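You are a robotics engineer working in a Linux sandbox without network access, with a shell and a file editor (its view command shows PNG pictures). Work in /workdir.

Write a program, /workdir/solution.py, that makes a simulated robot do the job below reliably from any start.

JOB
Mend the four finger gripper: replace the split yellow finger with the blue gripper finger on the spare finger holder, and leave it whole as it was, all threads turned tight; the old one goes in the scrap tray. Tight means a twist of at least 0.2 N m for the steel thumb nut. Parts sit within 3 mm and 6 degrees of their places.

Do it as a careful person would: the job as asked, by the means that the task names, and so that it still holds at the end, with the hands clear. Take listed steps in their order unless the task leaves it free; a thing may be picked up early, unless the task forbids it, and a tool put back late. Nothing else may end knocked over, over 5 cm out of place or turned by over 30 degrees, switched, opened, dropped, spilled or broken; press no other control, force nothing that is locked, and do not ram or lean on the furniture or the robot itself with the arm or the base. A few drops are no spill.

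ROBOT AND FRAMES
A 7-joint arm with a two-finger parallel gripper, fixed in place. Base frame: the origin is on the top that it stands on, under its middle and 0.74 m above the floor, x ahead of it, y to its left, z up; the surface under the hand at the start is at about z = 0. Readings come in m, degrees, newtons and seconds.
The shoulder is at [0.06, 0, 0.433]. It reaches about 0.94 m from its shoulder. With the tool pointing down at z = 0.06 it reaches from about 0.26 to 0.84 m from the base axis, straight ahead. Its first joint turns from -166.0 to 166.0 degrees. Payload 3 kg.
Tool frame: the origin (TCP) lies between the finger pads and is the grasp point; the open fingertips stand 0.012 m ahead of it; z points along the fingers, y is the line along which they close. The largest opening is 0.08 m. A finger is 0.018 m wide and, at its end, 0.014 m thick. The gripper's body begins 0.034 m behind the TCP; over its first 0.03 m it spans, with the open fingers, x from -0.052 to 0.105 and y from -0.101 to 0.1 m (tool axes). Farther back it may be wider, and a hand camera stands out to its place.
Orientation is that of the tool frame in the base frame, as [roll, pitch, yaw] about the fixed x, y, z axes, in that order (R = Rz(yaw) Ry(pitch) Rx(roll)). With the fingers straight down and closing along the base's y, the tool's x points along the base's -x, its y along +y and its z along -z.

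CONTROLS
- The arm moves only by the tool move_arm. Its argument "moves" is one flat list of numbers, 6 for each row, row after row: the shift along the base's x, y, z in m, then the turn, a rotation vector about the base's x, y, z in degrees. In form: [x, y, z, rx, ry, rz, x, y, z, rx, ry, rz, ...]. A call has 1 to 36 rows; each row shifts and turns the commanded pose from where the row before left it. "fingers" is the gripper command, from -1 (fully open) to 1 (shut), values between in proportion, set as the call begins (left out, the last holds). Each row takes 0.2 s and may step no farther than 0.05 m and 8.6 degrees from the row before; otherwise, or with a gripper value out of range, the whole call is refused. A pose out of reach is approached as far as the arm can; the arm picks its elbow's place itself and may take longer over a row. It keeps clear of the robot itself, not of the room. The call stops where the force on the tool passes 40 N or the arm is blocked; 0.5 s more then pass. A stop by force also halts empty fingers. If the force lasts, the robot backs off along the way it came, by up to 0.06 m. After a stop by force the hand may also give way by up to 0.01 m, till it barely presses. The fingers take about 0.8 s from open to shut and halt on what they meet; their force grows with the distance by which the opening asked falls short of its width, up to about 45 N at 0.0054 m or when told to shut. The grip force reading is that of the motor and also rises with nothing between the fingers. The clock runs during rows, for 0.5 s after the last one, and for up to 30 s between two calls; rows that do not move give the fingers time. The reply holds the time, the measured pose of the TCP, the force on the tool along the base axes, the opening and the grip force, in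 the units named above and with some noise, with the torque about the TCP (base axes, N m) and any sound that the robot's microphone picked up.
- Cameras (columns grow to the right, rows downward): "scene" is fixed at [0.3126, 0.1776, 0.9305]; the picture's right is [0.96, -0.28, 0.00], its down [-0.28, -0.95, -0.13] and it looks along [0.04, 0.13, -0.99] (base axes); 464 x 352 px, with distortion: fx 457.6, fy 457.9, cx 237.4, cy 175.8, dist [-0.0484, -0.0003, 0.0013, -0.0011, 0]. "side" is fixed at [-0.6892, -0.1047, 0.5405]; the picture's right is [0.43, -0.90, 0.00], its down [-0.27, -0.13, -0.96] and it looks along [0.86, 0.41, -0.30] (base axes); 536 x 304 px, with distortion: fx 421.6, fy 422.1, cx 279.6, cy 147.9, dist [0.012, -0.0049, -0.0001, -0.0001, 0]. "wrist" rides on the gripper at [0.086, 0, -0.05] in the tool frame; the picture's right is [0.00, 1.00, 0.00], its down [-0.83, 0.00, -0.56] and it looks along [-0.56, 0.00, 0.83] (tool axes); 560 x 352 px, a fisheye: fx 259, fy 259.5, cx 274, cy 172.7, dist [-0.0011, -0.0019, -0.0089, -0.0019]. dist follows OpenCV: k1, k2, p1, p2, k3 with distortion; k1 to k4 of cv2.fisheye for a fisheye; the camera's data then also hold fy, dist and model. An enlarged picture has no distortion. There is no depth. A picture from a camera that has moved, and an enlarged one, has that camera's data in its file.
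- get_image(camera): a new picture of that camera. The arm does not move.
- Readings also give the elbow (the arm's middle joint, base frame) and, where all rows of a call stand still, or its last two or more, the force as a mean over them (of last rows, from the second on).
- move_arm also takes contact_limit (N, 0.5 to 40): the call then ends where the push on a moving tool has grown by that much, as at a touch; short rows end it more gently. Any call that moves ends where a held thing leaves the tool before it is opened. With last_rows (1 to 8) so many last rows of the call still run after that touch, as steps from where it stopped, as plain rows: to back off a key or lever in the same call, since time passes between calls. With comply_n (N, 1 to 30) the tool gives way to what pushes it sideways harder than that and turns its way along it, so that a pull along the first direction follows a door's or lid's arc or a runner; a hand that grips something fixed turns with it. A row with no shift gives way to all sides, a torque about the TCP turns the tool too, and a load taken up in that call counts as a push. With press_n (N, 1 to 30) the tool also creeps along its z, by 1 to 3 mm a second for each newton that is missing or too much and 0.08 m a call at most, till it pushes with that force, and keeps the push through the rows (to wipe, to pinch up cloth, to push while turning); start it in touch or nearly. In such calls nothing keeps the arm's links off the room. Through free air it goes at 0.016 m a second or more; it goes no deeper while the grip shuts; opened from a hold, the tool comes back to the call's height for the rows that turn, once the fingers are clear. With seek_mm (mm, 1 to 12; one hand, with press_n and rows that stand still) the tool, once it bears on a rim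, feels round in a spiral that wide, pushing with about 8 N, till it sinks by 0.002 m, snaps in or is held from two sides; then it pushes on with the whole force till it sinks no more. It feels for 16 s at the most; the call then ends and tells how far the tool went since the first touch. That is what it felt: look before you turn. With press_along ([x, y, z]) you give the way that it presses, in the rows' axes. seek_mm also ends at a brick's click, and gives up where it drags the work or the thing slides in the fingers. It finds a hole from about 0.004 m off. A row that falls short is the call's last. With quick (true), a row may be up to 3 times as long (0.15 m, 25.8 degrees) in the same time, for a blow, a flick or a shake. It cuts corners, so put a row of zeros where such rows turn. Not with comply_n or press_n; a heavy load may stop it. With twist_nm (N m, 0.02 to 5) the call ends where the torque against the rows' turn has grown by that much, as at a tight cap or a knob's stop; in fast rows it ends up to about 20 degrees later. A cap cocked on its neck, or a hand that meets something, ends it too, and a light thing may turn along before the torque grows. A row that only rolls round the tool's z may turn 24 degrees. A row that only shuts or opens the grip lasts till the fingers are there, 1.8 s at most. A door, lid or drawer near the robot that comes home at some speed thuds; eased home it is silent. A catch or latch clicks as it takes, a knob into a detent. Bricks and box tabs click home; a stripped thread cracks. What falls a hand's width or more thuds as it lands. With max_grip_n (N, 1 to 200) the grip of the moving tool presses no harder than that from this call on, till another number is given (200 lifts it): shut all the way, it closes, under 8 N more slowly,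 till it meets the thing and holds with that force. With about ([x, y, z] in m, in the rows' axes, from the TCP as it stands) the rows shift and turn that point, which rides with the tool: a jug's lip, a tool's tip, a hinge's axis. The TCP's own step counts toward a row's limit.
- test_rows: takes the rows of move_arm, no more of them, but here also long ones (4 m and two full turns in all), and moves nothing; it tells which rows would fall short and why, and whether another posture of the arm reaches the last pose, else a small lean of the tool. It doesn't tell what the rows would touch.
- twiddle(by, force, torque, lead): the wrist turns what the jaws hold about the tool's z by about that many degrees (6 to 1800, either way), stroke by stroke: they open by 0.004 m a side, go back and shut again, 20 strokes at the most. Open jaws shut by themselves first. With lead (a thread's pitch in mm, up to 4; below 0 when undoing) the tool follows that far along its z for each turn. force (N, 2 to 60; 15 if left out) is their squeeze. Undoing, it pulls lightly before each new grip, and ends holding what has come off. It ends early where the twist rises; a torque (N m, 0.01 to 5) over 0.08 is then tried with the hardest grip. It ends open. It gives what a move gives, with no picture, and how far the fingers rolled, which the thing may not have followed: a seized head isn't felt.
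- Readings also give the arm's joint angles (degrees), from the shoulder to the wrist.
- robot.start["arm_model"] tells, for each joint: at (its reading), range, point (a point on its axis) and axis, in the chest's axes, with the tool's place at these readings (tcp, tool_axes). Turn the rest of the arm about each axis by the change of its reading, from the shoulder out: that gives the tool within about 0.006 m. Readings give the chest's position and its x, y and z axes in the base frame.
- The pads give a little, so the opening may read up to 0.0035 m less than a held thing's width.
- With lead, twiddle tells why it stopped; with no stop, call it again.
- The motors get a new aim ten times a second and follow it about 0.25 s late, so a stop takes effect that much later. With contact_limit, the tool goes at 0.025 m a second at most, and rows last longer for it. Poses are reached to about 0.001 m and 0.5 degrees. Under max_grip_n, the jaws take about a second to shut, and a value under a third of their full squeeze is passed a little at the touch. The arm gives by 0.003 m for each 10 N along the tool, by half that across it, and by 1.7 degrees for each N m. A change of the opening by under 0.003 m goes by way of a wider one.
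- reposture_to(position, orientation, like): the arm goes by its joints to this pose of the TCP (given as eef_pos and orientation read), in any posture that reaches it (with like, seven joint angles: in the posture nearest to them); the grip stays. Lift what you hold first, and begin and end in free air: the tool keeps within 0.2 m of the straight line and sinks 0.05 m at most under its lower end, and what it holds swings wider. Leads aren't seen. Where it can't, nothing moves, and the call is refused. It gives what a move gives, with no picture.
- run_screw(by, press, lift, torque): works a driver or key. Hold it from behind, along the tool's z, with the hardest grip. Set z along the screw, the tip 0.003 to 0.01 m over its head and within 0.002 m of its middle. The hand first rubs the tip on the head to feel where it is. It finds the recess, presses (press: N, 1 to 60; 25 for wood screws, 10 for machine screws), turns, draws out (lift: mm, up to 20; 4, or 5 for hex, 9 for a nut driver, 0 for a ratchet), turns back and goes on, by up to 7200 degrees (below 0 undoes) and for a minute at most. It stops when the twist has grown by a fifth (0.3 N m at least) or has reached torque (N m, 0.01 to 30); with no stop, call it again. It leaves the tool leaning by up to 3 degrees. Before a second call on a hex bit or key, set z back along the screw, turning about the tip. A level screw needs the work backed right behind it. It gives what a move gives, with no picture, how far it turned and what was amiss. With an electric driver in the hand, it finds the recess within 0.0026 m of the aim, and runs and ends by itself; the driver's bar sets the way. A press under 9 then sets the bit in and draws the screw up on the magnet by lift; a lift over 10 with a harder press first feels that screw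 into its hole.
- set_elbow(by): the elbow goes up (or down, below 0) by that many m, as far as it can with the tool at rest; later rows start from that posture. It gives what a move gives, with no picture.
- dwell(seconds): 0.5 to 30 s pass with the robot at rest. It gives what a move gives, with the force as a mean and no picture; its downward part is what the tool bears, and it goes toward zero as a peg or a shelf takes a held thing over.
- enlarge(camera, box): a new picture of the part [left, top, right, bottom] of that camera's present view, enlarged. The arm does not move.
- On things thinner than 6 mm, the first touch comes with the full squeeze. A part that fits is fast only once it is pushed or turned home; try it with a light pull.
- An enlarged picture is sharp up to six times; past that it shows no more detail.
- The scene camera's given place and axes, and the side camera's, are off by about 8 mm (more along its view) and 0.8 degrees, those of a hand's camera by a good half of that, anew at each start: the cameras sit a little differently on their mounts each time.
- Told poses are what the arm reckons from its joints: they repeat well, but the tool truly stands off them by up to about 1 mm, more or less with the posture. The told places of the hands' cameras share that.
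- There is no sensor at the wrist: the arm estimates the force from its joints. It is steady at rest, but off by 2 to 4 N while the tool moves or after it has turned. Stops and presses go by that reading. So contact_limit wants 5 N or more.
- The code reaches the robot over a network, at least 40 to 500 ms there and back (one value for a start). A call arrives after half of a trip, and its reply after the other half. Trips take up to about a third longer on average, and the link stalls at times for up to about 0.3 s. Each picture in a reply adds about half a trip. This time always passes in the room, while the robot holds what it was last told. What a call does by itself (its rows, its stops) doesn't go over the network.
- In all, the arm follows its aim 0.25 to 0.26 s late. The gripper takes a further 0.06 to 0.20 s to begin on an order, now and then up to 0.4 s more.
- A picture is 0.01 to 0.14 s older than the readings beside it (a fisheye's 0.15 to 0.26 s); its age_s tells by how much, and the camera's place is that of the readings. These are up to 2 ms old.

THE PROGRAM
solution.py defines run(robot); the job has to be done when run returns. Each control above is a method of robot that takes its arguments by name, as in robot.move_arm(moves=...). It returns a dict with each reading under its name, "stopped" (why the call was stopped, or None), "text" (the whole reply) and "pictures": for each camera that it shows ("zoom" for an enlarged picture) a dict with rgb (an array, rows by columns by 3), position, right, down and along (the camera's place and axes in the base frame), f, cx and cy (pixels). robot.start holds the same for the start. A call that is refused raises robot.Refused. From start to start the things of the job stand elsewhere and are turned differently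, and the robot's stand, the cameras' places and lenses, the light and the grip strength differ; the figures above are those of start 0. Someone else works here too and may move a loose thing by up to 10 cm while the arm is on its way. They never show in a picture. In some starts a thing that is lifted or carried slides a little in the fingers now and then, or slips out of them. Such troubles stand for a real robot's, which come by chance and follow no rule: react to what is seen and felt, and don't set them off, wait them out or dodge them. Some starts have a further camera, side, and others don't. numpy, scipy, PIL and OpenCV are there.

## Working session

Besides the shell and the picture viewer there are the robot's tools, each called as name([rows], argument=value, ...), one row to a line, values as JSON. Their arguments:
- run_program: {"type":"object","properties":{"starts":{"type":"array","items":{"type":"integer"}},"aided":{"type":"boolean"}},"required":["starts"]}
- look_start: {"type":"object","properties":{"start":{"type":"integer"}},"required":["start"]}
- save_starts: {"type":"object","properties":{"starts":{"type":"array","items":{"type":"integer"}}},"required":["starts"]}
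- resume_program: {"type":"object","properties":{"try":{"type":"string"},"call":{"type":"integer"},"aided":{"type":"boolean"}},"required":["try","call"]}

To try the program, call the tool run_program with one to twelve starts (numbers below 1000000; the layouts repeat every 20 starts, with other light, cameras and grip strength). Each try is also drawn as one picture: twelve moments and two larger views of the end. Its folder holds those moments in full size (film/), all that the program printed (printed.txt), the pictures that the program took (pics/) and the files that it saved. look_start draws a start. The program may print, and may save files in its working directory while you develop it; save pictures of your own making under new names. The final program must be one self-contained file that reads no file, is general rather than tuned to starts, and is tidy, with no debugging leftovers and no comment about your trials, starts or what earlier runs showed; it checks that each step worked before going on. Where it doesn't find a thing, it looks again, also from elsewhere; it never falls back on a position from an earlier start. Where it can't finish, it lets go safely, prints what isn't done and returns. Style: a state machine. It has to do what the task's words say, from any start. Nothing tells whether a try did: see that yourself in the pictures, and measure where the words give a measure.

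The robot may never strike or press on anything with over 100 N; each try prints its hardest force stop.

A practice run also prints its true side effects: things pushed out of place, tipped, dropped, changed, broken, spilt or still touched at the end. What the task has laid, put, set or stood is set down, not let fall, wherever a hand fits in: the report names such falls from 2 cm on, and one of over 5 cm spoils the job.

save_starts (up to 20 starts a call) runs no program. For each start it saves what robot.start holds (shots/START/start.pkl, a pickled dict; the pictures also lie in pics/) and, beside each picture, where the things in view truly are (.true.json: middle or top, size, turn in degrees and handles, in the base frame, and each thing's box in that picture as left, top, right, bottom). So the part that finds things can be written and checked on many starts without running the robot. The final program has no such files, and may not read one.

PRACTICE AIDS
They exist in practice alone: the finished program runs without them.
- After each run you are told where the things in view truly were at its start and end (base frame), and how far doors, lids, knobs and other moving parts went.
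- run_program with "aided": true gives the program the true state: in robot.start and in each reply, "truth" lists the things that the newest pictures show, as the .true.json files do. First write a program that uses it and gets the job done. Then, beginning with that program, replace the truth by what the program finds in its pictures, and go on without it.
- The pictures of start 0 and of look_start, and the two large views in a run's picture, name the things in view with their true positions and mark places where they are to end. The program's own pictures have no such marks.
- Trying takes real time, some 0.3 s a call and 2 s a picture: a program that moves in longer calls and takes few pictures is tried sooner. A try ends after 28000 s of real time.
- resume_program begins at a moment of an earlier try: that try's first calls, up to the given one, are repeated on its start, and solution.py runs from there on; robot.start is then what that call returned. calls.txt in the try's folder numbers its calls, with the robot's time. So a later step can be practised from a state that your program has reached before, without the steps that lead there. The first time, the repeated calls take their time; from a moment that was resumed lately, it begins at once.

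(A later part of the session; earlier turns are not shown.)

```bash
cd /workdir && cat src/80_job.py
```

```text
# ---------------------------------------------------------------- the job

THREAD = 0.0075                     # length over which a nut runs on its stud
LEAD = 0.00125 * 2 * SWEEP / 360    # how far it runs in one stroke
STEP = 0.005                        # how far a part slides in its guides between two looks
NUDGES = [(0, 0), (0, 0.0008), (0, -0.0008), (0.0008, 0), (-0.0008, 0), (0, 0), *circle(0.0014, count=8), *circle(0.0023, count=12)]
GENTLE = 20.0                       # N with which the jaws meet a nut that cannot give way
TRIES = 40                          # searches for and grips on one part
TWIST = 0.45                        # N m; the reading is rough, so this is well over the 0.2 N m that are asked


class Job:
    """The state machine. Each state is a method that returns the next one."""

    def __init__(self, robot):
        self.arm = Arm(robot)
        self.pilot = Pilot(self.arm, robot.start)
        self.eyes = Eyes(self.arm, self.pilot)
        self.tray = Part("scrap tray", SCRAP_TRAY, lost=True)
        self.planner = Planner(self.pilot, self.eyes, self.tray)
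        self.parts, self.views = [], []     # the gripper's parts in the order of assembly; wide views not yet out of date
        self.scrap = self.due = self.part = self.width = self.target = None
        self.setbacks = 0
        self.shaken = self.inspected = False    # since the last inspection: something has fallen; nothing has been touched

    def run(self, state):
        while state:
            try:
                state = state()
            except Exception as trouble:
                print(f"{state.__name__}: {trouble}")
                if isinstance(trouble, Slipped):
                    self.forget_held()
                    self.shaken = True
                self.setbacks += 1
                state = None if state == self.give_up else self.recover if self.setbacks < 25 else self.give_up

    def done(self, part):
        if part.lost or part is self.pilot.held:
            return False
        if part is self.scrap:
            inside = apply(inverse(self.tray.place) @ part.place, part.shape.vertices)
            return (np.abs(inside[:, :2]) < (0.074, 0.054)).all() and inside[:, 2].min() < 0.01
        return part.seated and (part.tight or part.kind is not THUMB_NUT)

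    def blinded(self):
        """The plate, when it is held, covers the camera's view."""
        return self.pilot.held is not None and self.pilot.held.kind is RETAINER

    def forget_held(self):
        if part := self.pilot.held:
            part.place, part.lost, self.pilot.held = self.arm.tool @ self.pilot.grasp, True, None

    def landings(self, part, tool, grasp, width):
        """Cost and pose of the places where the part could go next, and the state that puts it there."""
        home = []
        if part is self.scrap:
            home = [(cost, place, self.set_down) for cost, place in self.planner.in_tray(part, tool, grasp, width)]
        elif part is self.due and not part.lost:
            home = [(cost, place, self.insert) for cost, place in self.planner.on_seat(part, tool, grasp, width)]
        yield from home
        yield from ((cost + 6 * (part is self.due), place, self.set_down) for cost, place in self.planner.on_table(part, tool, grasp, width))

    def errands(self, cost, tool, width):
        """The cheapest places to put the part from this grip. It costs more to leave that open."""
        grasp = inverse(tool) @ self.part.place
        landings = list(islice(self.landings(self.part, tool, grasp, width), 3))
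        return [(cost + extra, tool, grasp, width, place) for extra, place, *_ in landings + [(first[0] + 3, None) for first in landings[:1]]]

    def plans(self, cost, tool, grasp, width, place):
        """Choices for the pilot that begin with this grip on the part, and from which the arm can go straight on to the place."""
        part, planner = self.part, self.planner
        here, ways = [*planner.sweep(part, tool), self.over(part, part.place, grasp)], [[]]
        if place is not None:
            routes = self.pilot.routes(here[-1], self.over(part, place, grasp), (part, grasp))
            ways = [way + planner.sweep(part, place @ inverse(grasp)) for way in routes]
        return [(cost + 0.3 * rank, planner.above(tool, None, 0.05), here + way, grasp, width) for rank, way in enumerate(ways)]

    def over(self, part, place, grasp):
        """The tool's pose at which the part, so gripped, is free above the place."""
        return self.planner.above(place @ inverse(grasp), (part, grasp), self.headroom(part, place) + 0.005)

    def headroom(self, part, place):
        """How far the part has to rise from this place to be free."""
        over_seat = apart(place, part.seat) < 0.015 and place[2, 3] > 0.05
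        return max(0.015, part.seat[2, 3] + part.kind.entry + 0.012 - place[2, 3]) if over_seat else 0.015

    # States

    def survey(self):
        """Finds the gripper, the leaflet behind it and the bare table."""
        self.pilot.fixtures, self.pilot.parts, self.pilot.leaflet = [(STAND, SAME)], [], None
        base, split, view = self.eyes.find_base()
        self.views = self.eyes.map_bench(base, view)
        near, far = sorted(STUDS, key=lambda stud: np.linalg.norm(apply(base, (*stud, 0))[:2] - SHOULDER))
        self.scrap = Part("split yellow finger", YELLOW_FINGER, 0, slot_pose(split))
        spare = Part("spare blue finger", BLUE_FINGER, 0, slot_pose(split), lost=True)
        parts = [self.scrap, spare, *(Part("blue finger", BLUE_FINGER, 0, slot_pose(slot)) for slot in SLOTS if slot != split),
                 Part("retainer plate", RETAINER, 1, pose((0, 0, PLATE_Z))),
                 Part("far spacer", RED_SPACER, 2, pose((*far, SPACER_Z))), Part("near spacer", RED_SPACER, 2, pose((*near, SPACER_Z))),
                 Part("near thumb nut", THUMB_NUT, 3, pose((*near, NUT_Z)), threaded=True),
                 Part("far thumb nut", THUMB_NUT, 3, pose((*far, NUT_Z)), threaded=True)]
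        group = [(BODY, SAME)] + [(part.shape, part.seat) for part in parts if part is not spare]
        self.pilot.fixtures = [(STAND, SAME)] + [(shape, base @ place) for shape, place in group]
        self.eyes.calibrate(base, group, self.views)
        base = self.eyes.base
        for part in parts:
            part.seat = base @ part.seat
            part.place = None if part.lost else part.seat.copy()
        self.pilot.fixtures = [(STAND, SAME), (BODY, base)] + [(STUD, base @ pose((*stud, 0))) for stud in STUDS]
        self.parts, self.pilot.parts = parts, [self.tray, *parts]
        return self.choose

    def choose(self):
        """Decides what comes next: the lowest part that is not in order, or first whatever holds it down."""
        if self.pilot.missing() and not self.blinded():
            return self.search
        self.views = []
        if self.planner.kept is None:
            self.planner.keep_room_for(next(part for part in self.parts if part.kind is RETAINER))
        self.due = next((part for part in self.parts if not self.done(part)), None)
        if self.pilot.held:
            return self.carry
        if self.shaken or self.due is None:
            return self.finish if self.inspected and not self.shaken else self.inspect
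        self.inspected = False
        covered = self.due.mounted or self.due is not self.scrap
        self.part = next((part for part in self.parts[::-1] if covered and part.layer > self.due.layer and part.mounted), self.due)
        self.part.tries += 1
        return self.reach if self.part.tries < TRIES else self.give_up

    def search(self):
        """Looks for a lost part, first where it was and then all round."""
        part = self.pilot.missing()[0]
        part.tries += 1
        centre = (self.eyes.base if part.place is None else part.place)[:3, 3]
        tour, tried = [], []
        for radius, count, turn in ((0.2, 6, 0), (0.33, 8, -60)):
            tour += [(centre, turn), (centre, 60), *((apply(self.eyes.base, (*offset, 0)), turn) for offset in circle(radius, count=count))]
        for stop in [*self.views, *tour] if part.tries < TRIES else ():
            view = stop if isinstance(stop, View) else self.eyes.overview(*stop)
            points = ([part.shape.middle(part.seat)] if part.mounted else []) + self.eyes.sightings(view, part)[:3]
            for point in points:
                if sum(np.linalg.norm(point - other) < 0.02 for other in tried) < 3:
                    tried.append(point)
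                    if self.eyes.examine(part, point):
                        return self.choose
        print(f"The {part.name} is nowhere to be found.")
        return self.give_up

    def reach(self):
        """Takes the open jaws round the part, by a grip from which it can also be put where it has to go."""
        part = self.part
        grips = self.planner.grips(part, tilt_of(part.place) > 30 and part is not self.scrap)
        *_, grasp, self.width = self.pilot.go(in_order(in_order(islice(grips, 40), self.errands), self.plans))
        self.arm.spread(self.width + SLACK)
        if not self.eyes.watch(self.arm.look()):
            return self.choose
        for _ in range(1 if part.mounted else 2):       # a loose part may be moved until the last moment
            if not self.eyes.confirm(part):
                return self.choose
            tool = self.gripping(part, grasp)
            self.arm.follow([at_height(tool, self.arm.tool[2, 3]), raised(tool, 0.032)])
        if not self.arm.feel(tool[2, 3], 0.003):
            part.lost = True
            raise Trouble(f"the jaws met something on their way round the {part.name}")
        if part.kind is THUMB_NUT and part.mounted and part is self.due and not part.tight:
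            return self.tighten
        return self.loosen if part.threaded else self.lift

    def gripping(self, part, grasp):
        """The tool's pose for the grip on the part as it is now seen, with the jaws' closing line level."""
        tool, hover = part.place @ inverse(grasp), self.arm.aim
        turn = 0 if part.round and abs(part.place[2, 2]) > 0.8 else wrap(heading(tool[:3, 1]) - heading(hover[:3, 1]))
        return pose(tool[:3, 3] - hover[:3, 3]) @ spun(hover, turn)

    def stroke(self, middle, way, **limits):
        """Turns the nut by one stroke, anticlockwise for way 1. True if a limit ended the stroke."""
        self.arm.move(spun(middle, -way * SWEEP), wait=1, fingers=1 - (self.width + 0.009) / 0.04)
        self.arm.move(wait=1, fingers=1.0, max_grip_n=GENTLE)
        stopped = self.arm.move(spun(middle, way * SWEEP), wait=1, max_grip_n=self.part.kind.squeeze, **limits)
        if abs(self.arm.opening - self.width) > 0.004:
            self.part.lost = True
            raise Trouble(f"the {self.part.name} is not between the jaws")
        return stopped

    def cramped(self, middle):
        """Whether the arm's posture, which creeps from stroke to stroke, leaves too little room for another."""
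        return self.pilot.ease(self.arm.joints[None], [self.arm.tool, *self.planner.sweep(self.part, middle)])[0] < 1

    def follows_pull(self):
        """Whether the gripped nut follows a light pull. If it doesn't, the hand lets up again."""
        start, z = self.arm.aim, self.arm.tool[2, 3]
        self.arm.move(raised(start, 0.0025), raised(start, 0.0025))
        if self.arm.tool[2, 3] - z > 0.0015:
            return True
        self.arm.move(start)
        return False

    def loosen(self):
        """Undoes a nut until it comes off the end of its stud."""
        nut, middle, start = self.part, self.arm.aim, self.part.place
        nut.tight, left = False, nut.seat[2, 3] + THREAD - start[2, 3]
        for rise in np.arange(1, 70) * LEAD:
            self.stroke(raised(middle, min(rise, left)), 1)
            nut.place = raised(start, min(rise, left))
            if rise > left - 0.0005 and self.follows_pull():
                nut.threaded, nut.place = False, raised(start, self.arm.tool[2, 3] - middle[2, 3])
                return self.lift
            if self.cramped(middle):
                return self.release
        nut.lost = True
        raise Trouble(f"the {nut.name} does not come loose")

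    def lift(self):
        """Grips the part and draws it straight up until it is free."""
        part, arm = self.part, self.arm
        arm.shut(part.kind.squeeze)
        if abs(arm.opening - self.width) > 0.004:
            part.lost = True
            raise Trouble(f"the {part.name} is not between the jaws")
        gripped, seated = arm.tool, part.seated
        self.pilot.held, self.pilot.grasp = part, inverse(gripped) @ part.place
        top = part.place[2, 3] + self.headroom(part, part.place)
        if part.kind is RETAINER and part.mounted:
            freed = self.slide(at_height(levelled(part.place), part.seat[2, 3]), top - part.seat[2, 3], 2 * STEP)
        else:
            freed = arm.feel(gripped[2, 3] + top - part.place[2, 3], 0.004, limit=10)
        if not freed:
            arm.feel(gripped[2, 3], 0.002)
            part.threaded = part.kind is THUMB_NUT and part.mounted
            self.forget_held()
            raise Trouble(f"the {part.name} does not come free")
        if part.kind is RETAINER and seated:
            self.pilot.grasp = self.eyes.locate_in_hand(self.eyes.look_at_hand())
            offset = apply(gripped @ self.pilot.grasp @ inverse(part.seat), gripped[:3, 3]) - gripped[:3, 3]
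            part.seat[:2, 3] += np.clip(offset[:2] / 2, -0.0007, 0.0007)
        return self.carry

    def carry(self):
        """Takes the held part over its next place, and checks that all is as expected there."""
        part, arm, grasp = self.pilot.held, self.arm, self.pilot.grasp
        *_, self.target, state = self.pilot.go((cost, self.over(part, place, grasp), self.planner.sweep(part, place @ inverse(grasp)), place, state)
                                               for cost, place, state in islice(self.landings(part, arm.tool, grasp, self.width), 60))
        if abs(arm.opening - self.width) > 0.005:
            raise Slipped(f"the {part.name} is no longer between the jaws")
        if state == self.set_down and not self.blinded():
            if not self.eyes.watch(arm.look()) or part is self.scrap and not self.eyes.confirm(self.tray):
                return self.choose
        return state

    def set_down(self):
        """Lowers the held part until the table or the tray takes it."""
        part, arm = self.pilot.held, self.arm
        if not part.lost:
            self.pilot.grasp = self.eyes.locate_in_hand(self.eyes.look_at_hand())
        put = self.target @ inverse(self.pilot.grasp)
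        hovers = part is not self.scrap and (part.shape.bottom(self.target) > 0.001 or tilt_of(self.target) > 2)
        arm.follow([at_height(put, arm.tool[2, 3]), raised(put, 0.1 if part.lost else 0.03)])
        if arm.feel(put[2, 3] + 0.004, 0.003) and arm.feel(put[2, 3] - 0.006 * (not hovers), 0.001) and not hovers:
            raise Trouble(f"nothing takes the weight of the {part.name}")
        if arm.tool[2, 3] > put[2, 3] + (0.02 if part.lost else 0.005):
            self.eyes.map.block(part.shape.middle(self.target))
            raise Trouble(f"something is in the way of the {part.name}")
        part.place, part.lost = self.target, hovers or part.lost
        return self.release

    def slide(self, line, end, step):
        """Moves the held part, kept level, up or down to the height `end` over the pose `line`. True if it gets there.

        Where the part catches, it backs off and tries again a little to the side. The plate turns in the jaws
        before a catch can be felt, so it is looked at after each step.
        """
        part, arm, pilot = self.pilot.held, self.arm, self.pilot
        way, nudges = np.sign(step), list(NUDGES)
        height, caught_at = self.extreme(line, 1), None
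        while nudges and way * (end - height) > 0:
            put = line @ inverse(pilot.grasp)
            if way < 0 and self.planner.tightness(part, put, self.width, part) is None:
                return False
            put = pose(line[:3, :2] @ nudges[0]) @ put
            shift, turn = difference(arm.aim, raised(put, height))
            if np.linalg.norm(shift) > 0.0003 or np.linalg.norm(turn) > 0.15:
                arm.move(at_height(arm.aim, put[2, 3] + height), raised(put, height), contact_limit=15)
            free = arm.feel(put[2, 3] + height + step, abs(step) / 4 + 1e-6, 6 if way < 0 else 10)
            turned = part.kind is RETAINER and self.eyes.moved_in_hand()
            if not turned and (free or way * (arm.tool[2, 3] - put[2, 3] - end) > 0):
                height += step
                if height > part.kind.entry + 0.001:
                    arm.trim()
                if caught_at is not None and way * (height - caught_at) > 0.003:
                    line, nudges, caught_at = pose(line[:3, :2] @ nudges[0]) @ line, list(NUDGES), None
            else:
                caught_at, nudges = self.extreme(line, -way), nudges[1:]
                height = caught_at - way * 0.002
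        return bool(nudges)

    def extreme(self, line, way):
        """By how much the held part's highest (way 1) or lowest point is higher than at the pose `line`."""
        now, there = (way * apply(place, self.pilot.held.shape.vertices)[:, 2] for place in (self.arm.tool @ self.pilot.grasp, line))
        return way * (now.max() - there.max())

    def insert(self):
        """Lowers the held part to its seat, or a nut to the start of its thread."""
        part, arm = self.pilot.held, self.arm
        view = self.eyes.look_at_hand(part.seat)
        self.pilot.grasp = self.eyes.locate_in_hand(view)
        line = self.target if self.blinded() else pose(self.eyes.seat_offset(view)) @ self.target
        put, rest = line @ inverse(self.pilot.grasp), THREAD * (part.kind is THUMB_NUT)
        arm.follow([at_height(put, arm.tool[2, 3]), raised(put, part.kind.entry + 0.012)])
        if not self.slide(line, rest + 0.0028, -STEP):
            raise Trouble(f"the {part.name} does not go in")
        arm.feel(arm.tool[2, 3] - 0.006, 0.001)
        if abs(self.extreme(self.target, -1) - rest) > 0.003:
            raise Trouble(f"the {part.name} does not come to rest on its seat")
        part.place = raised(self.target, rest)
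        return self.tighten if part.kind is THUMB_NUT else self.release

    def tighten(self):
        """Runs a nut down its stud, and on until it has withstood the twist three times.

        Weak jaws slip on the nut before the full twist is reached, so less is asked with each further stroke.
        """
        nut, arm = self.part, self.arm
        middle, start, left, firm = arm.aim, nut.place, nut.place[2, 3] - nut.seat[2, 3], 0
        if self.pilot.held:
            arm.move(spun(middle, -SWEEP))
        self.pilot.held = None
        for count in range(1, int(left / LEAD) + 20):
            drop, beyond = min(count * LEAD, left), count - left / LEAD
            twist = float(np.interp(beyond, (4, 12), (TWIST, 0.3)))
            firm += self.stroke(raised(middle, -drop), -1, twist_nm=twist, swing=4.3 if beyond > -2 else 8.51) and beyond > -1
            nut.threaded, nut.place = True, raised(start, -drop)
            if count == 3 and beyond < -8 and self.follows_pull():
                nut.threaded, self.pilot.held, self.pilot.grasp = False, nut, inverse(middle) @ start
                raise Trouble(f"the {nut.name} does not take to its thread")
            if firm == 3:
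                nut.place, nut.tight = nut.seat.copy(), True
                return self.release
            if count > 3 and not firm and self.cramped(middle):
                return self.release
        nut.lost = True
        raise Trouble(f"the {nut.name} does not get tight")

    def release(self):
        """Lets go, rises and looks whether the part stands as it should."""
        part, arm = self.part, self.arm
        self.pilot.held = None
        arm.spread(self.width + SLACK)
        if not arm.feel(arm.tool[2, 3] + 0.03, 0.004, limit=8):
            raise Trouble("the hand is caught")
        arm.follow([self.planner.above(arm.tool, None, 0.03)])
        if not part.lost:
            self.eyes.confirm(part)
        return self.choose

    def recover(self):
        """Backs straight out after a setback."""
        arm = self.arm
        if not self.pilot.held:
            arm.spread(max(arm.opening, (self.width or 0) + SLACK))
        arm.feel(max(arm.tool[2, 3] + 0.01, 0.21), 0.004, limit=12)
        return self.choose if self.parts else self.survey

    def inspect(self):
        """Looks over the gripper from two sides, and into the tray."""
        views = []
        for _ in range(2):
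            self.pilot.go_to_see(apply(self.eyes.base, (0, 0, 0.1)), 0.22, (10, 30), views)
            views.append(self.arm.look())
            self.eyes.watch(views[-1])
        for part in self.parts:
            if part.mounted and not part.round:
                self.eyes.confirm(part, views)
        if self.due is None and not self.scrap.lost:
            self.pilot.go_to_see(self.scrap.shape.middle(self.scrap.place), 0.26, (10, 30), thing=self.scrap)
            self.eyes.confirm(self.tray)
            self.eyes.confirm(self.scrap)
        self.shaken, self.inspected = False, True
        return self.choose

    def finish(self):
        self.arm.follow([at_height(self.arm.tool, max(self.arm.tool[2, 3], 0.28))])
        print("Done: the spare finger is in, both nuts are tight and the split finger is in the scrap tray.")

    def give_up(self):
        """Puts down what is held, clears the hand and tells what is left."""
        arm, left = self.arm, [part.name for part in self.parts if not self.done(part)]
        print("Not done:", ", ".join(left) if left else "the last inspection" if self.parts else "the whole job")
        self.due = None
        if self.pilot.held:
            with suppress(Trouble, arm.robot.Refused):
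                self.carry()
            with suppress(Trouble):
                arm.feel(0.0, 0.002)
            arm.spread(self.width + SLACK)
        arm.feel(max(arm.tool[2, 3] + 0.01, 0.28), 0.004, limit=12)


def run(robot):
    job = Job(robot)
    job.run(job.survey)
```

```bash
cd /workdir && cat src/45_finding.py src/50_parts.py src/65_eyes.py
```

```text
# ---------------------------------------------------------------- finding things by colour

def greenish_shade(view):
    """A first guess at the table's shade in this view."""
    shades = view.shades.reshape(-1, 2)
    return np.median(shades[np.argsort(shades[:, 0] + 0.3 * shades[:, 1])[:len(shades) // 4]], 0)


def colours(view, table):
    """Masks of the colours in the view, told by how they differ from the table's shade."""
    red, blue = np.moveaxis(view.shades - table, -1, 0)
    green = np.minimum(np.hypot(red, blue), np.hypot(red + 0.04, blue + 0.05)) < 0.08       # in shadow it is a deeper green
    light = view.rgb[..., 1] > 0.35 * np.percentile(np.r_[view.rgb[green, 1], 0], 85)
    masks = {"blue": (blue - red > 0.2) & (blue > 0.12), "red": (red > 0.6) & (red + 2 * blue > 0),
             "yellow": (red > 0.25) & (red - blue > 0.62) & (red + 2 * blue <= 0)}
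    return {**masks, "table": green & light, "plain": ~np.any([green, *masks.values()], 0)}


def highlights(view, width):
    """Mask of the patches, narrower than `width` pixels, that are lighter than what is around them."""
    grey = cv2.GaussianBlur(view.rgb.mean(2).astype(np.float32), (0, 0), 0.8)
    return grey > 1.3 * cv2.morphologyEx(grey, cv2.MORPH_OPEN, np.ones((int(width) | 1,) * 2, np.uint8)) + 8


def blobs(mask, least):
    """Middles and areas of the mask's patches, the largest first."""
    _, _, stats, middles = cv2.connectedComponentsWithStats(mask.astype(np.uint8))
    areas = stats[1:, cv2.CC_STAT_AREA]
    return [(middles[1 + i], areas[i]) for i in np.argsort(-areas) if areas[i] >= least]


def slot_pose(slot):
    return yawed(90 * np.sign(slot[1]), (*slot, POCKET_Z))


def find_gripper(view):
    """Score (up to 1), rough pose and split finger's slot for the best match of the whole gripper in the view."""
    masks = {name: cv2.GaussianBlur(mask.astype(np.float32), (0, 0), 1.0) for name, mask in colours(view, greenish_shade(view)).items()}
    stem = np.array([(x, y, z) for x, y in circle(0.005, count=3) for z in np.linspace(0.025, 0.09, 5)])
    tabs = level(np.array(list(product((-0.095, -0.085, -0.05, 0.05, 0.085, 0.095), (-0.011, 0.011)))), 0.08)
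    around = level(np.array([*product((-0.095, 0.095), (-0.045, 0.045)), (-0.125, 0), (0.125, 0)]), 0.08)
    random, best = np.random.default_rng(0), (0.0, None, None)
    for (pixel, _), split in product(blobs(masks["yellow"] > 0.5, 8)[:12], [slot for slot in SLOTS if slot[1] > 0]):
        samples = [(apply(slot_pose(slot), stem), "yellow" if slot == split else "blue") for slot in SLOTS]
        samples += [(tabs, "plain"), (around, "table")]
        tries = np.c_[random.normal(view.spot(pixel, 0.125)[:2], 0.012, (1500, 2)), random.uniform(-np.pi, np.pi, 1500)]
        for spread in (0.004, 0.002, 0.001, 0):
            cos, sin, shares = np.cos(tries[:, 2:]), np.sin(tries[:, 2:]), []
            for points, colour in samples:
                x, y, z = (points - (*split, 0)).T
                placed = np.stack([tries[:, :1] + cos * x - sin * y, tries[:, 1:2] + sin * x + cos * y, z + 0 * cos], -1)
                pixels = view.project(placed)
                shares.append((sample(masks[colour], pixels) * view.shows(pixels)).mean(1))
            score = np.mean(np.sqrt(shares), 0) ** 2
            x, y, yaw = tries[np.argmax(score)]
            tries = np.repeat(tries[np.argsort(-score)[:20]], 25, 0) + random.normal(size=(500, 3)) * spread * (1, 1, 25)
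        if score.max() > best[0]:
            best = (score.max(), yawed(np.degrees(yaw), (x, y, 0)) @ pose((-split[0], -split[1], 0)), split)
    return best


def coloured(shape, place):
    """What shows the thing's own colour. Of a steel nut that is only the top: its flanks mirror the table."""
    if shape is NUT:
        place = raised(np.diag([1, 1, 0, 1]) @ place, apply(place, shape.vertices)[:, 2].max() - 0.001)
    return [(shape, place)]


class Match:
    """Tells how well a shape's outline fits the patch of its colour in a view; `skip` masks what can't be judged."""

    def __init__(self, view, shape, colour, skip):
        self.view, self.shape, self.colour, self.judged = view, shape, colour, ~skip

    def __call__(self, place):
        inside = self.view.paint([(self.shape, place)])
        rim = grown(inside, max(2, 0.004 * self.view.scale(place[:3, 3]))) & ~inside & self.judged
        if self.shape is NUT:
            inside = self.view.paint(coloured(self.shape, place))
        seen = inside & self.judged
        if seen.sum() < max(6, 0.15 * inside.sum()):
            return 0.24
        return self.colour[seen].mean() - self.colour[rim].sum() / (rim.sum() + 1)


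def climb(score, place, stride):
    """Shifts the place for as long as its score grows."""
    best = score(place)
    for size, step in product((1.0, 1.0, 0.5, 0.5, 0.25), level(circle(stride, count=4), 0)):
        if (value := score(trial := pose(size * step) @ place)) > best:
            best, place = value, trial
    return place


def tumble(score, shape, middle):
    """The poses of the shape, turned in any way about a point near `middle`, that score best."""
    random, centre = np.random.default_rng(0), pose(-shape.middle(SAME))
    tries = [pose(middle, turn) for turn in Rotation.from_quat(random.normal(size=(360, 4))).as_rotvec(degrees=True)]
    best = []
    for spread, count in ((1.0, 12), (0.6, 8), (0.35, 6), (0.2, 4), (0.1, 4), (0.0, 4)):
        best = sorted(best + [(-score(place @ centre), place) for place in tries], key=HEAD)[:count]
        tries = [place @ pose(random.normal(0, spread * (0.002 + 0.04 * shape.size), 3), random.normal(0, 12 * spread, 3))
                 for _, place in best for _ in range(16)]
    return [place @ centre for _, place in best]


def crossing(pixels):
    """The point nearest to the rays through these pixels, each in its view."""
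    across = [np.eye(3) - np.outer(view.ray(pixel), view.ray(pixel)) for view, pixel in pixels]
    return np.linalg.lstsq(sum(across), sum(plane @ view.eye for plane, (view, _) in zip(across, pixels)), rcond=None)[0]


class TableMap:
    """Where bare table has been seen around the gripper, in the gripper's frame."""

    CELL, HALF = 0.005, 120

    def __init__(self, base):
        self.base = base
        steps = np.arange(-self.HALF, self.HALF + 1) * self.CELL
        self.points = apply(base, np.dstack([*np.meshgrid(steps, steps), np.zeros((len(steps),) * 2)]))
        self.votes = np.zeros(self.points.shape[:2])

    def add(self, view, table):
        pixels = view.project(self.points)
        self.votes += sample(table.astype(np.float32), pixels) * view.shows(pixels)

    def block(self, point):
        self.votes[np.linalg.norm(self.points[..., :2] - point[:2], axis=2) < 0.025] = -3

    def bare(self):
        bare = ndimage.binary_opening(ndimage.binary_closing(self.votes > 0.8), iterations=2)
        patches = ndimage.label(bare)[0]
        near = patches[self.HALF - 30:self.HALF + 30, self.HALF - 30:self.HALF + 30]
        return patches == np.bincount(near[near > 0], minlength=2).argmax()

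    def top(self, view):
        """Mask of the table's top in the view, with the small things on it but without its very edge."""
        beyond = ndimage.distance_transform_edt(~np.pad(self.bare(), 20)) > 16
        inner = (ndimage.distance_transform_edt(~beyond) > 19)[20:-20, 20:-20].astype(np.uint8)
        outlines = cv2.findContours(inner, cv2.RETR_EXTERNAL, cv2.CHAIN_APPROX_NONE)[0]
        outlines = [view.project(self.points[cells[:, 0, 1], cells[:, 0, 0]]).astype(np.int32) for cells in outlines]
        return cv2.fillPoly(np.zeros(view.size[::-1], np.uint8), outlines, 1) > 0

    def room(self, points):
        """Distance from each point to the nearest place not known as bare table."""
        distance = ndimage.distance_transform_edt(np.pad(self.bare()[1:-1, 1:-1], 1)) * self.CELL
        cells = np.clip(np.rint(apply(inverse(self.base), points)[..., :2] / self.CELL).astype(int) + self.HALF, 0, 2 * self.HALF)
        return distance[cells[..., 1], cells[..., 0]]

    def leaflet(self):
        """Pose of the leaflet's foot: the straight border of the table on that long side of the gripper where it is nearer."""
        bare, columns, borders = self.bare(), np.arange(self.HALF - 36, self.HALF + 37), []
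        for side in (-1, 1):
            strip = bare[self.HALF::side, columns]
            depth = (len(strip) - np.argmax(strip[::-1], 0)) * self.CELL * strip.any(0)
            x = (columns - self.HALF) * self.CELL
            lines = np.array(list(product(np.arange(-0.3, 0.3, 0.01), np.arange(0.07, 0.6, 0.003))))
            slope, middle = lines[np.argmax(np.exp(-((lines[:, :1] * x + lines[:, 1:] - depth) / 0.006) ** 2).sum(1))]
            borders.append((middle, yawed(np.degrees(np.arctan(side * slope)) + 90 * (side + 1), (0, side * middle, 0))))
        return self.base @ min(borders, key=HEAD)[1]


# ---------------------------------------------------------------- the parts

@dataclass(frozen=True, eq=False)
class Kind:
    shape: Shape
    colour: str
    rests: tuple            # ways in which it can lie, each with the turn about the vertical after which it looks the same
    holds: tuple = ()       # where to grip it: point, closing direction (None if round), width, cost
    entry: float = 0.0      # height over its seat at which it has to find its way in
    lean: float = 17.0      # of the hand that carries it
    rise: float = 0.0       # of the grasp point over the hold, for a grip with the jaws' tips
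    squeeze: float = 30.0


ON_SIDE, OVERTURNED = pose(turn=(0, 90, 0)), pose(turn=(0, 180, 0))
FINGER_RESTS = ((SAME, 360), *((pose(turn=(0, 94, 0)) @ yawed(roll), 360) for roll in (0, 90, 180, 270)))
FINGER_HOLDS = (((-0.001, 0, 0.079), (1, 0, 0), 0.015, 0.0), ((-0.002, 0, 0.079), (0, 1, 0), 0.018, 1.0),
                *(((0, 0, z), closing, width, 3.0) for z in (0.05, 0.025) for closing, width in (((1, 0, 0), 0.0165), ((0, 1, 0), 0.02))))
PLATE_HOLDS = tuple(((side * x, 0, 0), (0, 1, 0), 0.034, cost) for x, cost in ((0.064, 0.0), (0.088, 4.0)) for side in (-1, 1))
BLUE_FINGER = Kind(FINGER, "blue", FINGER_RESTS, FINGER_HOLDS, 0.006, lean=10.0)
YELLOW_FINGER = Kind(FINGER, "yellow", FINGER_RESTS, FINGER_HOLDS, 0.006, lean=10.0)
RETAINER = Kind(PLATE, "plain", ((SAME, 180),), PLATE_HOLDS, 0.092, lean=7.0, squeeze=200.0)
RED_SPACER = Kind(SPACER, "red", ((SAME, 0), (ON_SIDE, 180)), (((0, 0, 0), None, 0.02, 0.0),), 0.023, lean=17.0, rise=0.0095)
THUMB_NUT = Kind(NUT, "plain", ((SAME, 0), (ON_SIDE, 360), (OVERTURNED, 0)), (((0, 0, 0.002), None, 0.0256, 0.0),), 0.013,
                 lean=14.0, rise=0.008, squeeze=200.0)
SCRAP_TRAY = Kind(TRAY, "red", ((SAME, 180),))


@dataclass(eq=False)
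class Part:
    name: str
    kind: Kind
    layer: int = 0              # parts of a higher layer hold those of a lower one down
    seat: np.ndarray = None     # its place on the gripper
    place: np.ndarray = None    # where it was last known to be
    lost: bool = False          # it is not there any more, or, if held, it sits in the jaws in an unknown way
    threaded: bool = False
    tight: bool = False
    tries: int = 0

    @property
    def shape(self):
        return self.kind.shape

    @property
    def round(self):
        return self.kind.rests[0][1] == 0

    @property
    def mounted(self):
        """On the gripper, at its seat or on the way to it."""
        if self.place is None or self.seat is None:
            return False
        return apart(self.place, self.seat) < 0.015 and self.place[2, 3] > self.seat[2, 3] - 0.005 and tilt_of(self.place) < 35

    @property
    def seated(self):
        shift, turn = difference(self.seat, self.place)
        return np.abs(shift).max() < 0.0025 and tilt_of(self.place) < 5 and (self.round or abs(turn[2]) < 5)


# ---------------------------------------------------------------- seeing the parts

class Eyes:
    """Keeps the places of the parts up to date, with the wrist camera."""

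    def __init__(self, arm, pilot):
        self.arm, self.pilot = arm, pilot
        self.base = self.table_shade = self.map = None

    def overview(self, point, turn=0.0):
        """A wide view from high above the point, or from the nearest place that the arm reaches."""
        outward = point[:2] - SHOULDER
        point = np.r_[SHOULDER + unit(outward) * np.clip(np.linalg.norm(outward), 0.33, 0.62), 0]
        self.pilot.go([(abs(extra) / 90, self.arm.facing(point, heading(-outward) + turn + extra, 25, 0.45), ())
                       for extra in (0, 40, -40, 90, -90, 180)])
        return self.arm.look()

    def find_base(self):
        """Rough pose of the gripper and its split finger's slot, as the wrist camera sees them from above."""
        robot = self.arm.robot
        views = [View(picture) for picture in robot.start["pictures"].values()]
        for azimuth in (0, 60, -60, 120, -120, None):
            score, base, _ = max(map(find_gripper, views), key=HEAD)
            if score > 0.55:
                view = self.overview(base[:3, 3])
                score, base, split = find_gripper(view)
                if score > 0.7:
                    return base, split, view
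            if azimuth is not None:
                views = [self.overview(apply(yawed(azimuth), (0.5, 0, 0))), View(robot.get_image(camera="scene")["pictures"]["scene"])]
        raise Trouble("the gripper to be mended is nowhere to be seen")

    def map_bench(self, base, first):
        """Finds the table's shade, its bare places and the leaflet."""
        views = [first] + [self.overview(apply(base, (x, y, 0)), turn) for x, y, turn in
                           ((0.16, 0.08, -25), (0.1, -0.05, 20), (-0.12, -0.04, 0), (-0.1, 0.1, -25))]
        ring = apply(base, level(np.vstack([circle(radius, count=90) for radius in (0.12, 0.14, 0.16)]), 0))
        shades = np.vstack([sample(view.shades, view.project(ring)) for view in views])
        company = (np.linalg.norm(shades[:, None] - shades[None], axis=2) < 0.04)
        self.table_shade = np.median(shades[company[company.sum(1).argmax()]], 0)
        self.chart(base, views, 0.025)
        return views

    def chart(self, base, views, margin):
        self.map = TableMap(base)
        for view in views:
            self.map.add(view, colours(view, self.table_shade)["table"])
        self.pilot.leaflet = self.map.leaflet() @ pose((0, margin, 0))

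    def calibrate(self, base, group, earlier):
        """Exact pose of the gripper, and with it the true mount of the wrist camera, from views of the group all round.

        The earlier views and the map are corrected to match.
        """
        views, centre = [], apply(base, (0, 0, 0.08))
        for lean in (35, 0, 20, 5):
            self.pilot.go_to_see(centre, 0.22, (lean,), views)
            views.append(self.arm.look())
        for _ in range(3):
            base = reconcile(group, base, views)
            if min(fit(group, base, [view], (0.0001, 0.0001, 0, 0, 0, 0))[1] for view in views) > 0.62:
                mount = inverse(self.arm.tool) @ views[-1].frame
                for view in earlier:
                    view.frame = view.frame @ inverse(self.arm.mount) @ mount
                self.base, self.arm.mount = base, mount
                return self.chart(base, earlier, 0.005)
        raise Trouble("the gripper does not look as it should")

    def riders(self, view):
        """The jaws and what they hold."""
        return view.screens + ([(self.pilot.held.shape, self.arm.tool @ self.pilot.grasp)] if self.pilot.held else [])

    def matcher(self, view, part):
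        """The part's colour in the view, leaving out where something else may hide it or be taken for it."""
        masks, scale = colours(view, self.table_shade), view.scale(self.base[:3, 3] + BODY_Z * UP)
        known = [other for other in self.pilot.parts if other is not part and other is not self.pilot.held and not other.lost]
        alike = [(other.shape, other.place) for other in known if other.shape in (part.shape, FINGER)
                 or other.kind.colour == part.kind.colour and other.kind is not RETAINER]
        colour, skip = masks[part.kind.colour], view.paint(alike + self.riders(view), 1 + 0.002 * scale)
        if part.kind.colour == "blue":
            skip |= view.paint([(PORT, self.base)], 2)
        if part.kind.colour == "plain":
            plate = view.paint([(PLATE, other.place) for other in known if other.kind is RETAINER])
            skip |= (view.paint([(BODY, self.base)], 2) | ~self.map.top(view)) & ~plate
            skip |= grown(plate, 2) & grown(~plate, 2) | grown(masks["red"], 2) & ~masks["red"]
            colour = np.where(plate, (colour | masks["table"]) & highlights(view, 0.035 * scale), colour)
        return Match(view, part.shape, colour, skip)

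    def watch(self, view):
        """Marks those loose parts as lost in whose place the view shows bare table. True if all are still there."""
        table = colours(view, self.table_shade)["table"] & ~view.paint(self.riders(view), 3)
        self.map.add(view, table)
        for part in self.pilot.parts:
            if not part.lost and part is not self.pilot.held and part.shape.bottom(part.place) < 0.02:
                if view.shows(view.project(part.shape.middle(part.place)), 10):
                    inside = ~grown(~view.paint(coloured(part.shape, part.place)), 2)
                    part.lost = inside.sum() > 20 and table[inside].mean() > 0.35
        return not self.pilot.missing()

    def resting(self, part, pixels):
        """All poses in which the part could rest with its middle at these pixels, each in its view."""
        places = []
        for support, (rest, period) in product((0.0, TRAY_FLOOR, 0.008, BODY_Z, 0.08), part.kind.rests):
            height = support + part.shape.middle(rest)[2] - part.shape.bottom(rest)
            middle = np.mean([view.spot(pixel, height) for view, pixel in pixels], 0)
            if abs(self.support_under(part, middle) - support) < 0.002 and STAND.gap(middle[None]) > 0:
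                turned = [yawed(yaw) @ rest for yaw in np.arange(0, max(period, 1), 15)]
                places += [pose(middle - part.shape.middle(rest)) @ rest for rest in turned]
        return places

    def support_under(self, part, point):
        """Height of what lies beneath the point."""
        tops = [0.0]
        for shape, place in self.pilot.things(part):
            top = {BODY: BODY_Z, PLATE: 0.004, TRAY: TRAY_FLOOR}.get(shape)
            if top and shape.gap(np.r_[apply(inverse(place), point)[:2], top - 0.001][None]) < 0:
                tops.append(place[2, 3] + top)
        return max(tops)

    def sightings(self, view, part):
        """Points at which the view shows a patch like the part, the likeliest first."""
        match, found = self.matcher(view, part), []
        mask = ndimage.binary_opening(match.colour & match.judged) & view.shows(np.dstack(np.indices(view.size[::-1])[::-1]))
        for pixel, area in blobs(mask, 12)[:30]:
            point = view.spot(pixel, 0.02)
            size = np.sqrt(area) / view.scale(point) / part.shape.size
            if 0.12 < size < 1 and np.linalg.norm(point[:2] - SHOULDER) < 0.85 and apply(inverse(self.pilot.leaflet), point)[1] > -0.01:
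                score, place = max(((match(place), place) for place in self.resting(part, [(view, pixel)])), key=HEAD, default=(0, None))
                if score > 0.25:
                    found.append(((0 if part.place is None else apart(place, part.place)) - score, part.shape.middle(place)))
        return [point for _, point in sorted(found, key=HEAD)]

    def examine(self, part, point):
        """Looks at the point from two sides. True if the part lies there, in whatever way; its place is then known."""
        views = []
        for _ in range(2):
            self.pilot.go_to_see(point, 0.17 + part.shape.size / 2, (0, 20), views, part)
            views.append(self.arm.look(point[None], 0.6 * part.shape.size + 0.025))
        score, place = self.recognise(part, point, views)
        if score > 1.0:
            part.place, part.lost = place, False
        return not part.lost

    def recognise(self, part, point, views):
        """Score (up to 2) and pose of the best match of the part's colour and edges near the point."""
        matches, pixels, askew = [self.matcher(view, part) for view in views], [], []
        for match in matches:
            if patches := blobs(ndimage.binary_opening(match.colour & match.judged, iterations=2), 30)[:4]:
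                near = match.view.project(point)
                pixels.append((match.view, max(patches, key=lambda patch: np.sqrt(patch[1]) - np.linalg.norm(patch[0] - near))[0]))
        if part.seat is not None and np.linalg.norm(point[:2] - part.seat[:2, 3]) < 0.04:
            for rise, pitch in product(np.arange(0, part.kind.entry, 0.005), (0,) if part.round else (0, -6, 6, -12, 12)):
                askew.append(raised(part.seat, rise) @ pose(turn=(0, pitch, 0)))
        best = self.best_of(part, askew + (self.resting(part, pixels) if pixels else []), matches)
        for pixel in pixels if best[0] < 1.3 else ():       # in one view the patch may run into something else
            best = max(best, self.best_of(part, self.resting(part, [pixel]), matches), key=HEAD)
        return best

    def best_of(self, part, guesses, matches):
        """Score and corrected pose of the best guess. Those that match the colour best are tried, in each stance."""
        def colour_score(place):
            return np.mean([match(place) for match in matches])

        scored = sorted(((colour_score(place), place) for place in guesses), key=lambda entry: -entry[0])
        scored = [(score, place) for score, place in scored if score > max(0.15, scored[0][0] - 0.35)]
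        stances = [[place for _, place in scored if round(tilt_of(place) / 90) == stance][:7] for stance in range(3)]
        views, best = [match.view for match in matches], (0.0, None)
        for place in sum(stances, []):
            place = climb(colour_score, place, max(0.003, 0.025 * part.shape.size))
            loose = 6 if part.shape.bottom(place) > 0.02 else 1.5
            place, support = fit([(part.shape, SAME)], place, views, (0.003, 0.003, 0.0005 * loose, loose, loose, 9), self.pilot.things(part))
            best = max(best, (support + colour_score(place), place), key=HEAD)
        return best

    def confirm(self, part, views=None):
        """Checks a part near its known place, by a close look unless views are given. True if it is there; the place is then corrected."""
        views = views or [self.arm.look(apply(part.place, part.shape.vertices), 0.015)]
        doubt = (0.003, 0.003, 0, 0, 0, 4)
        if part.mounted:
            doubt = (0.0005, 0.0005, 0.003, 0.3, 0.3, 0) if part.round else (0.001, 0.001, 0.002, 1, 1, 2)
        place, support = fit([(part.shape, SAME)], part.place, views, doubt, self.pilot.things(part))
        match = max(self.matcher(view, part)(place) for view in views)
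        part.lost = support < 0.35 or support + match < 0.8
        if not part.lost:
            part.place = place
            if part.mounted and part.seated and abs(place[2, 3] - part.seat[2, 3]) < 0.0018:
                part.place = pose(views[0].spot(views[0].project(place[:3, 3]), part.seat[2, 3]) - place[:3, 3]) @ levelled(place)
        return not part.lost

    def look_at_hand(self, *places):
        """A close look at the held part, and at these other places for it."""
        outlines = [apply(place, self.pilot.held.shape.vertices) for place in (self.arm.tool @ self.pilot.grasp, *places)]
        return self.arm.look(np.vstack(outlines), 0.012)

    def locate_in_hand(self, view):
        """The pose of the held part in the jaws."""
        part, grasp, tool = self.pilot.held, self.pilot.grasp, self.arm.tool
        screens = [(shape, inverse(tool) @ place) for shape, place in self.pilot.things()]
        for doubt, enough in (((0.002, 0.0007, 0.002, 1.5, 4, 2), 0.6), ((0.005, 0.001, 0.006, 3, 14, 4), 0.45)):
            shift, support = fit([(part.shape, grasp)], SAME, [view.relative_to(tool)], doubt, screens)
            if support > enough:
                slide, turn = difference(grasp, shift @ grasp)
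                return pose(slide) @ grasp if part.round and np.linalg.norm(turn) < 3.5 else shift @ grasp
        part.lost = True
        raise Trouble(f"the {part.name} does not sit in the jaws as it should")

    def moved_in_hand(self):
        """Whether the held part has slid or turned in the jaws; its pose there is then corrected."""
        grasp = self.locate_in_hand(self.look_at_hand())
        slide, turn = difference(self.pilot.grasp, grasp)
        if moved := np.linalg.norm(slide) > 0.0015 or np.linalg.norm(turn) > 1.3:
            self.pilot.grasp = grasp
        return moved

    def seat_offset(self, view):
        """By how much this view shows the held part's seat off its known place."""
        part, whole = self.pilot.held, self.pilot.fixtures + [(other.shape, other.seat) for other in self.pilot.parts]
        guides = {FINGER: (BODY,), SPACER: (STUD, PLATE), NUT: (STUD, SPACER)}[part.shape]
        group = [(shape, inverse(part.seat) @ place) for shape, place in whole if shape in guides]
        screens = [(shape, place) for shape, place in self.pilot.things() if shape not in guides] + self.riders(view)
        seat, support = fit(group, part.seat, [view], (0.002, 0.002, 0.0007, 0, 0, 0.7), screens)
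        if support < 0.4:
            raise Trouble(f"the seat of the {part.name} does not look as it should")
        return (seat - part.seat)[:3, 3] * (1, 1, 0)
```

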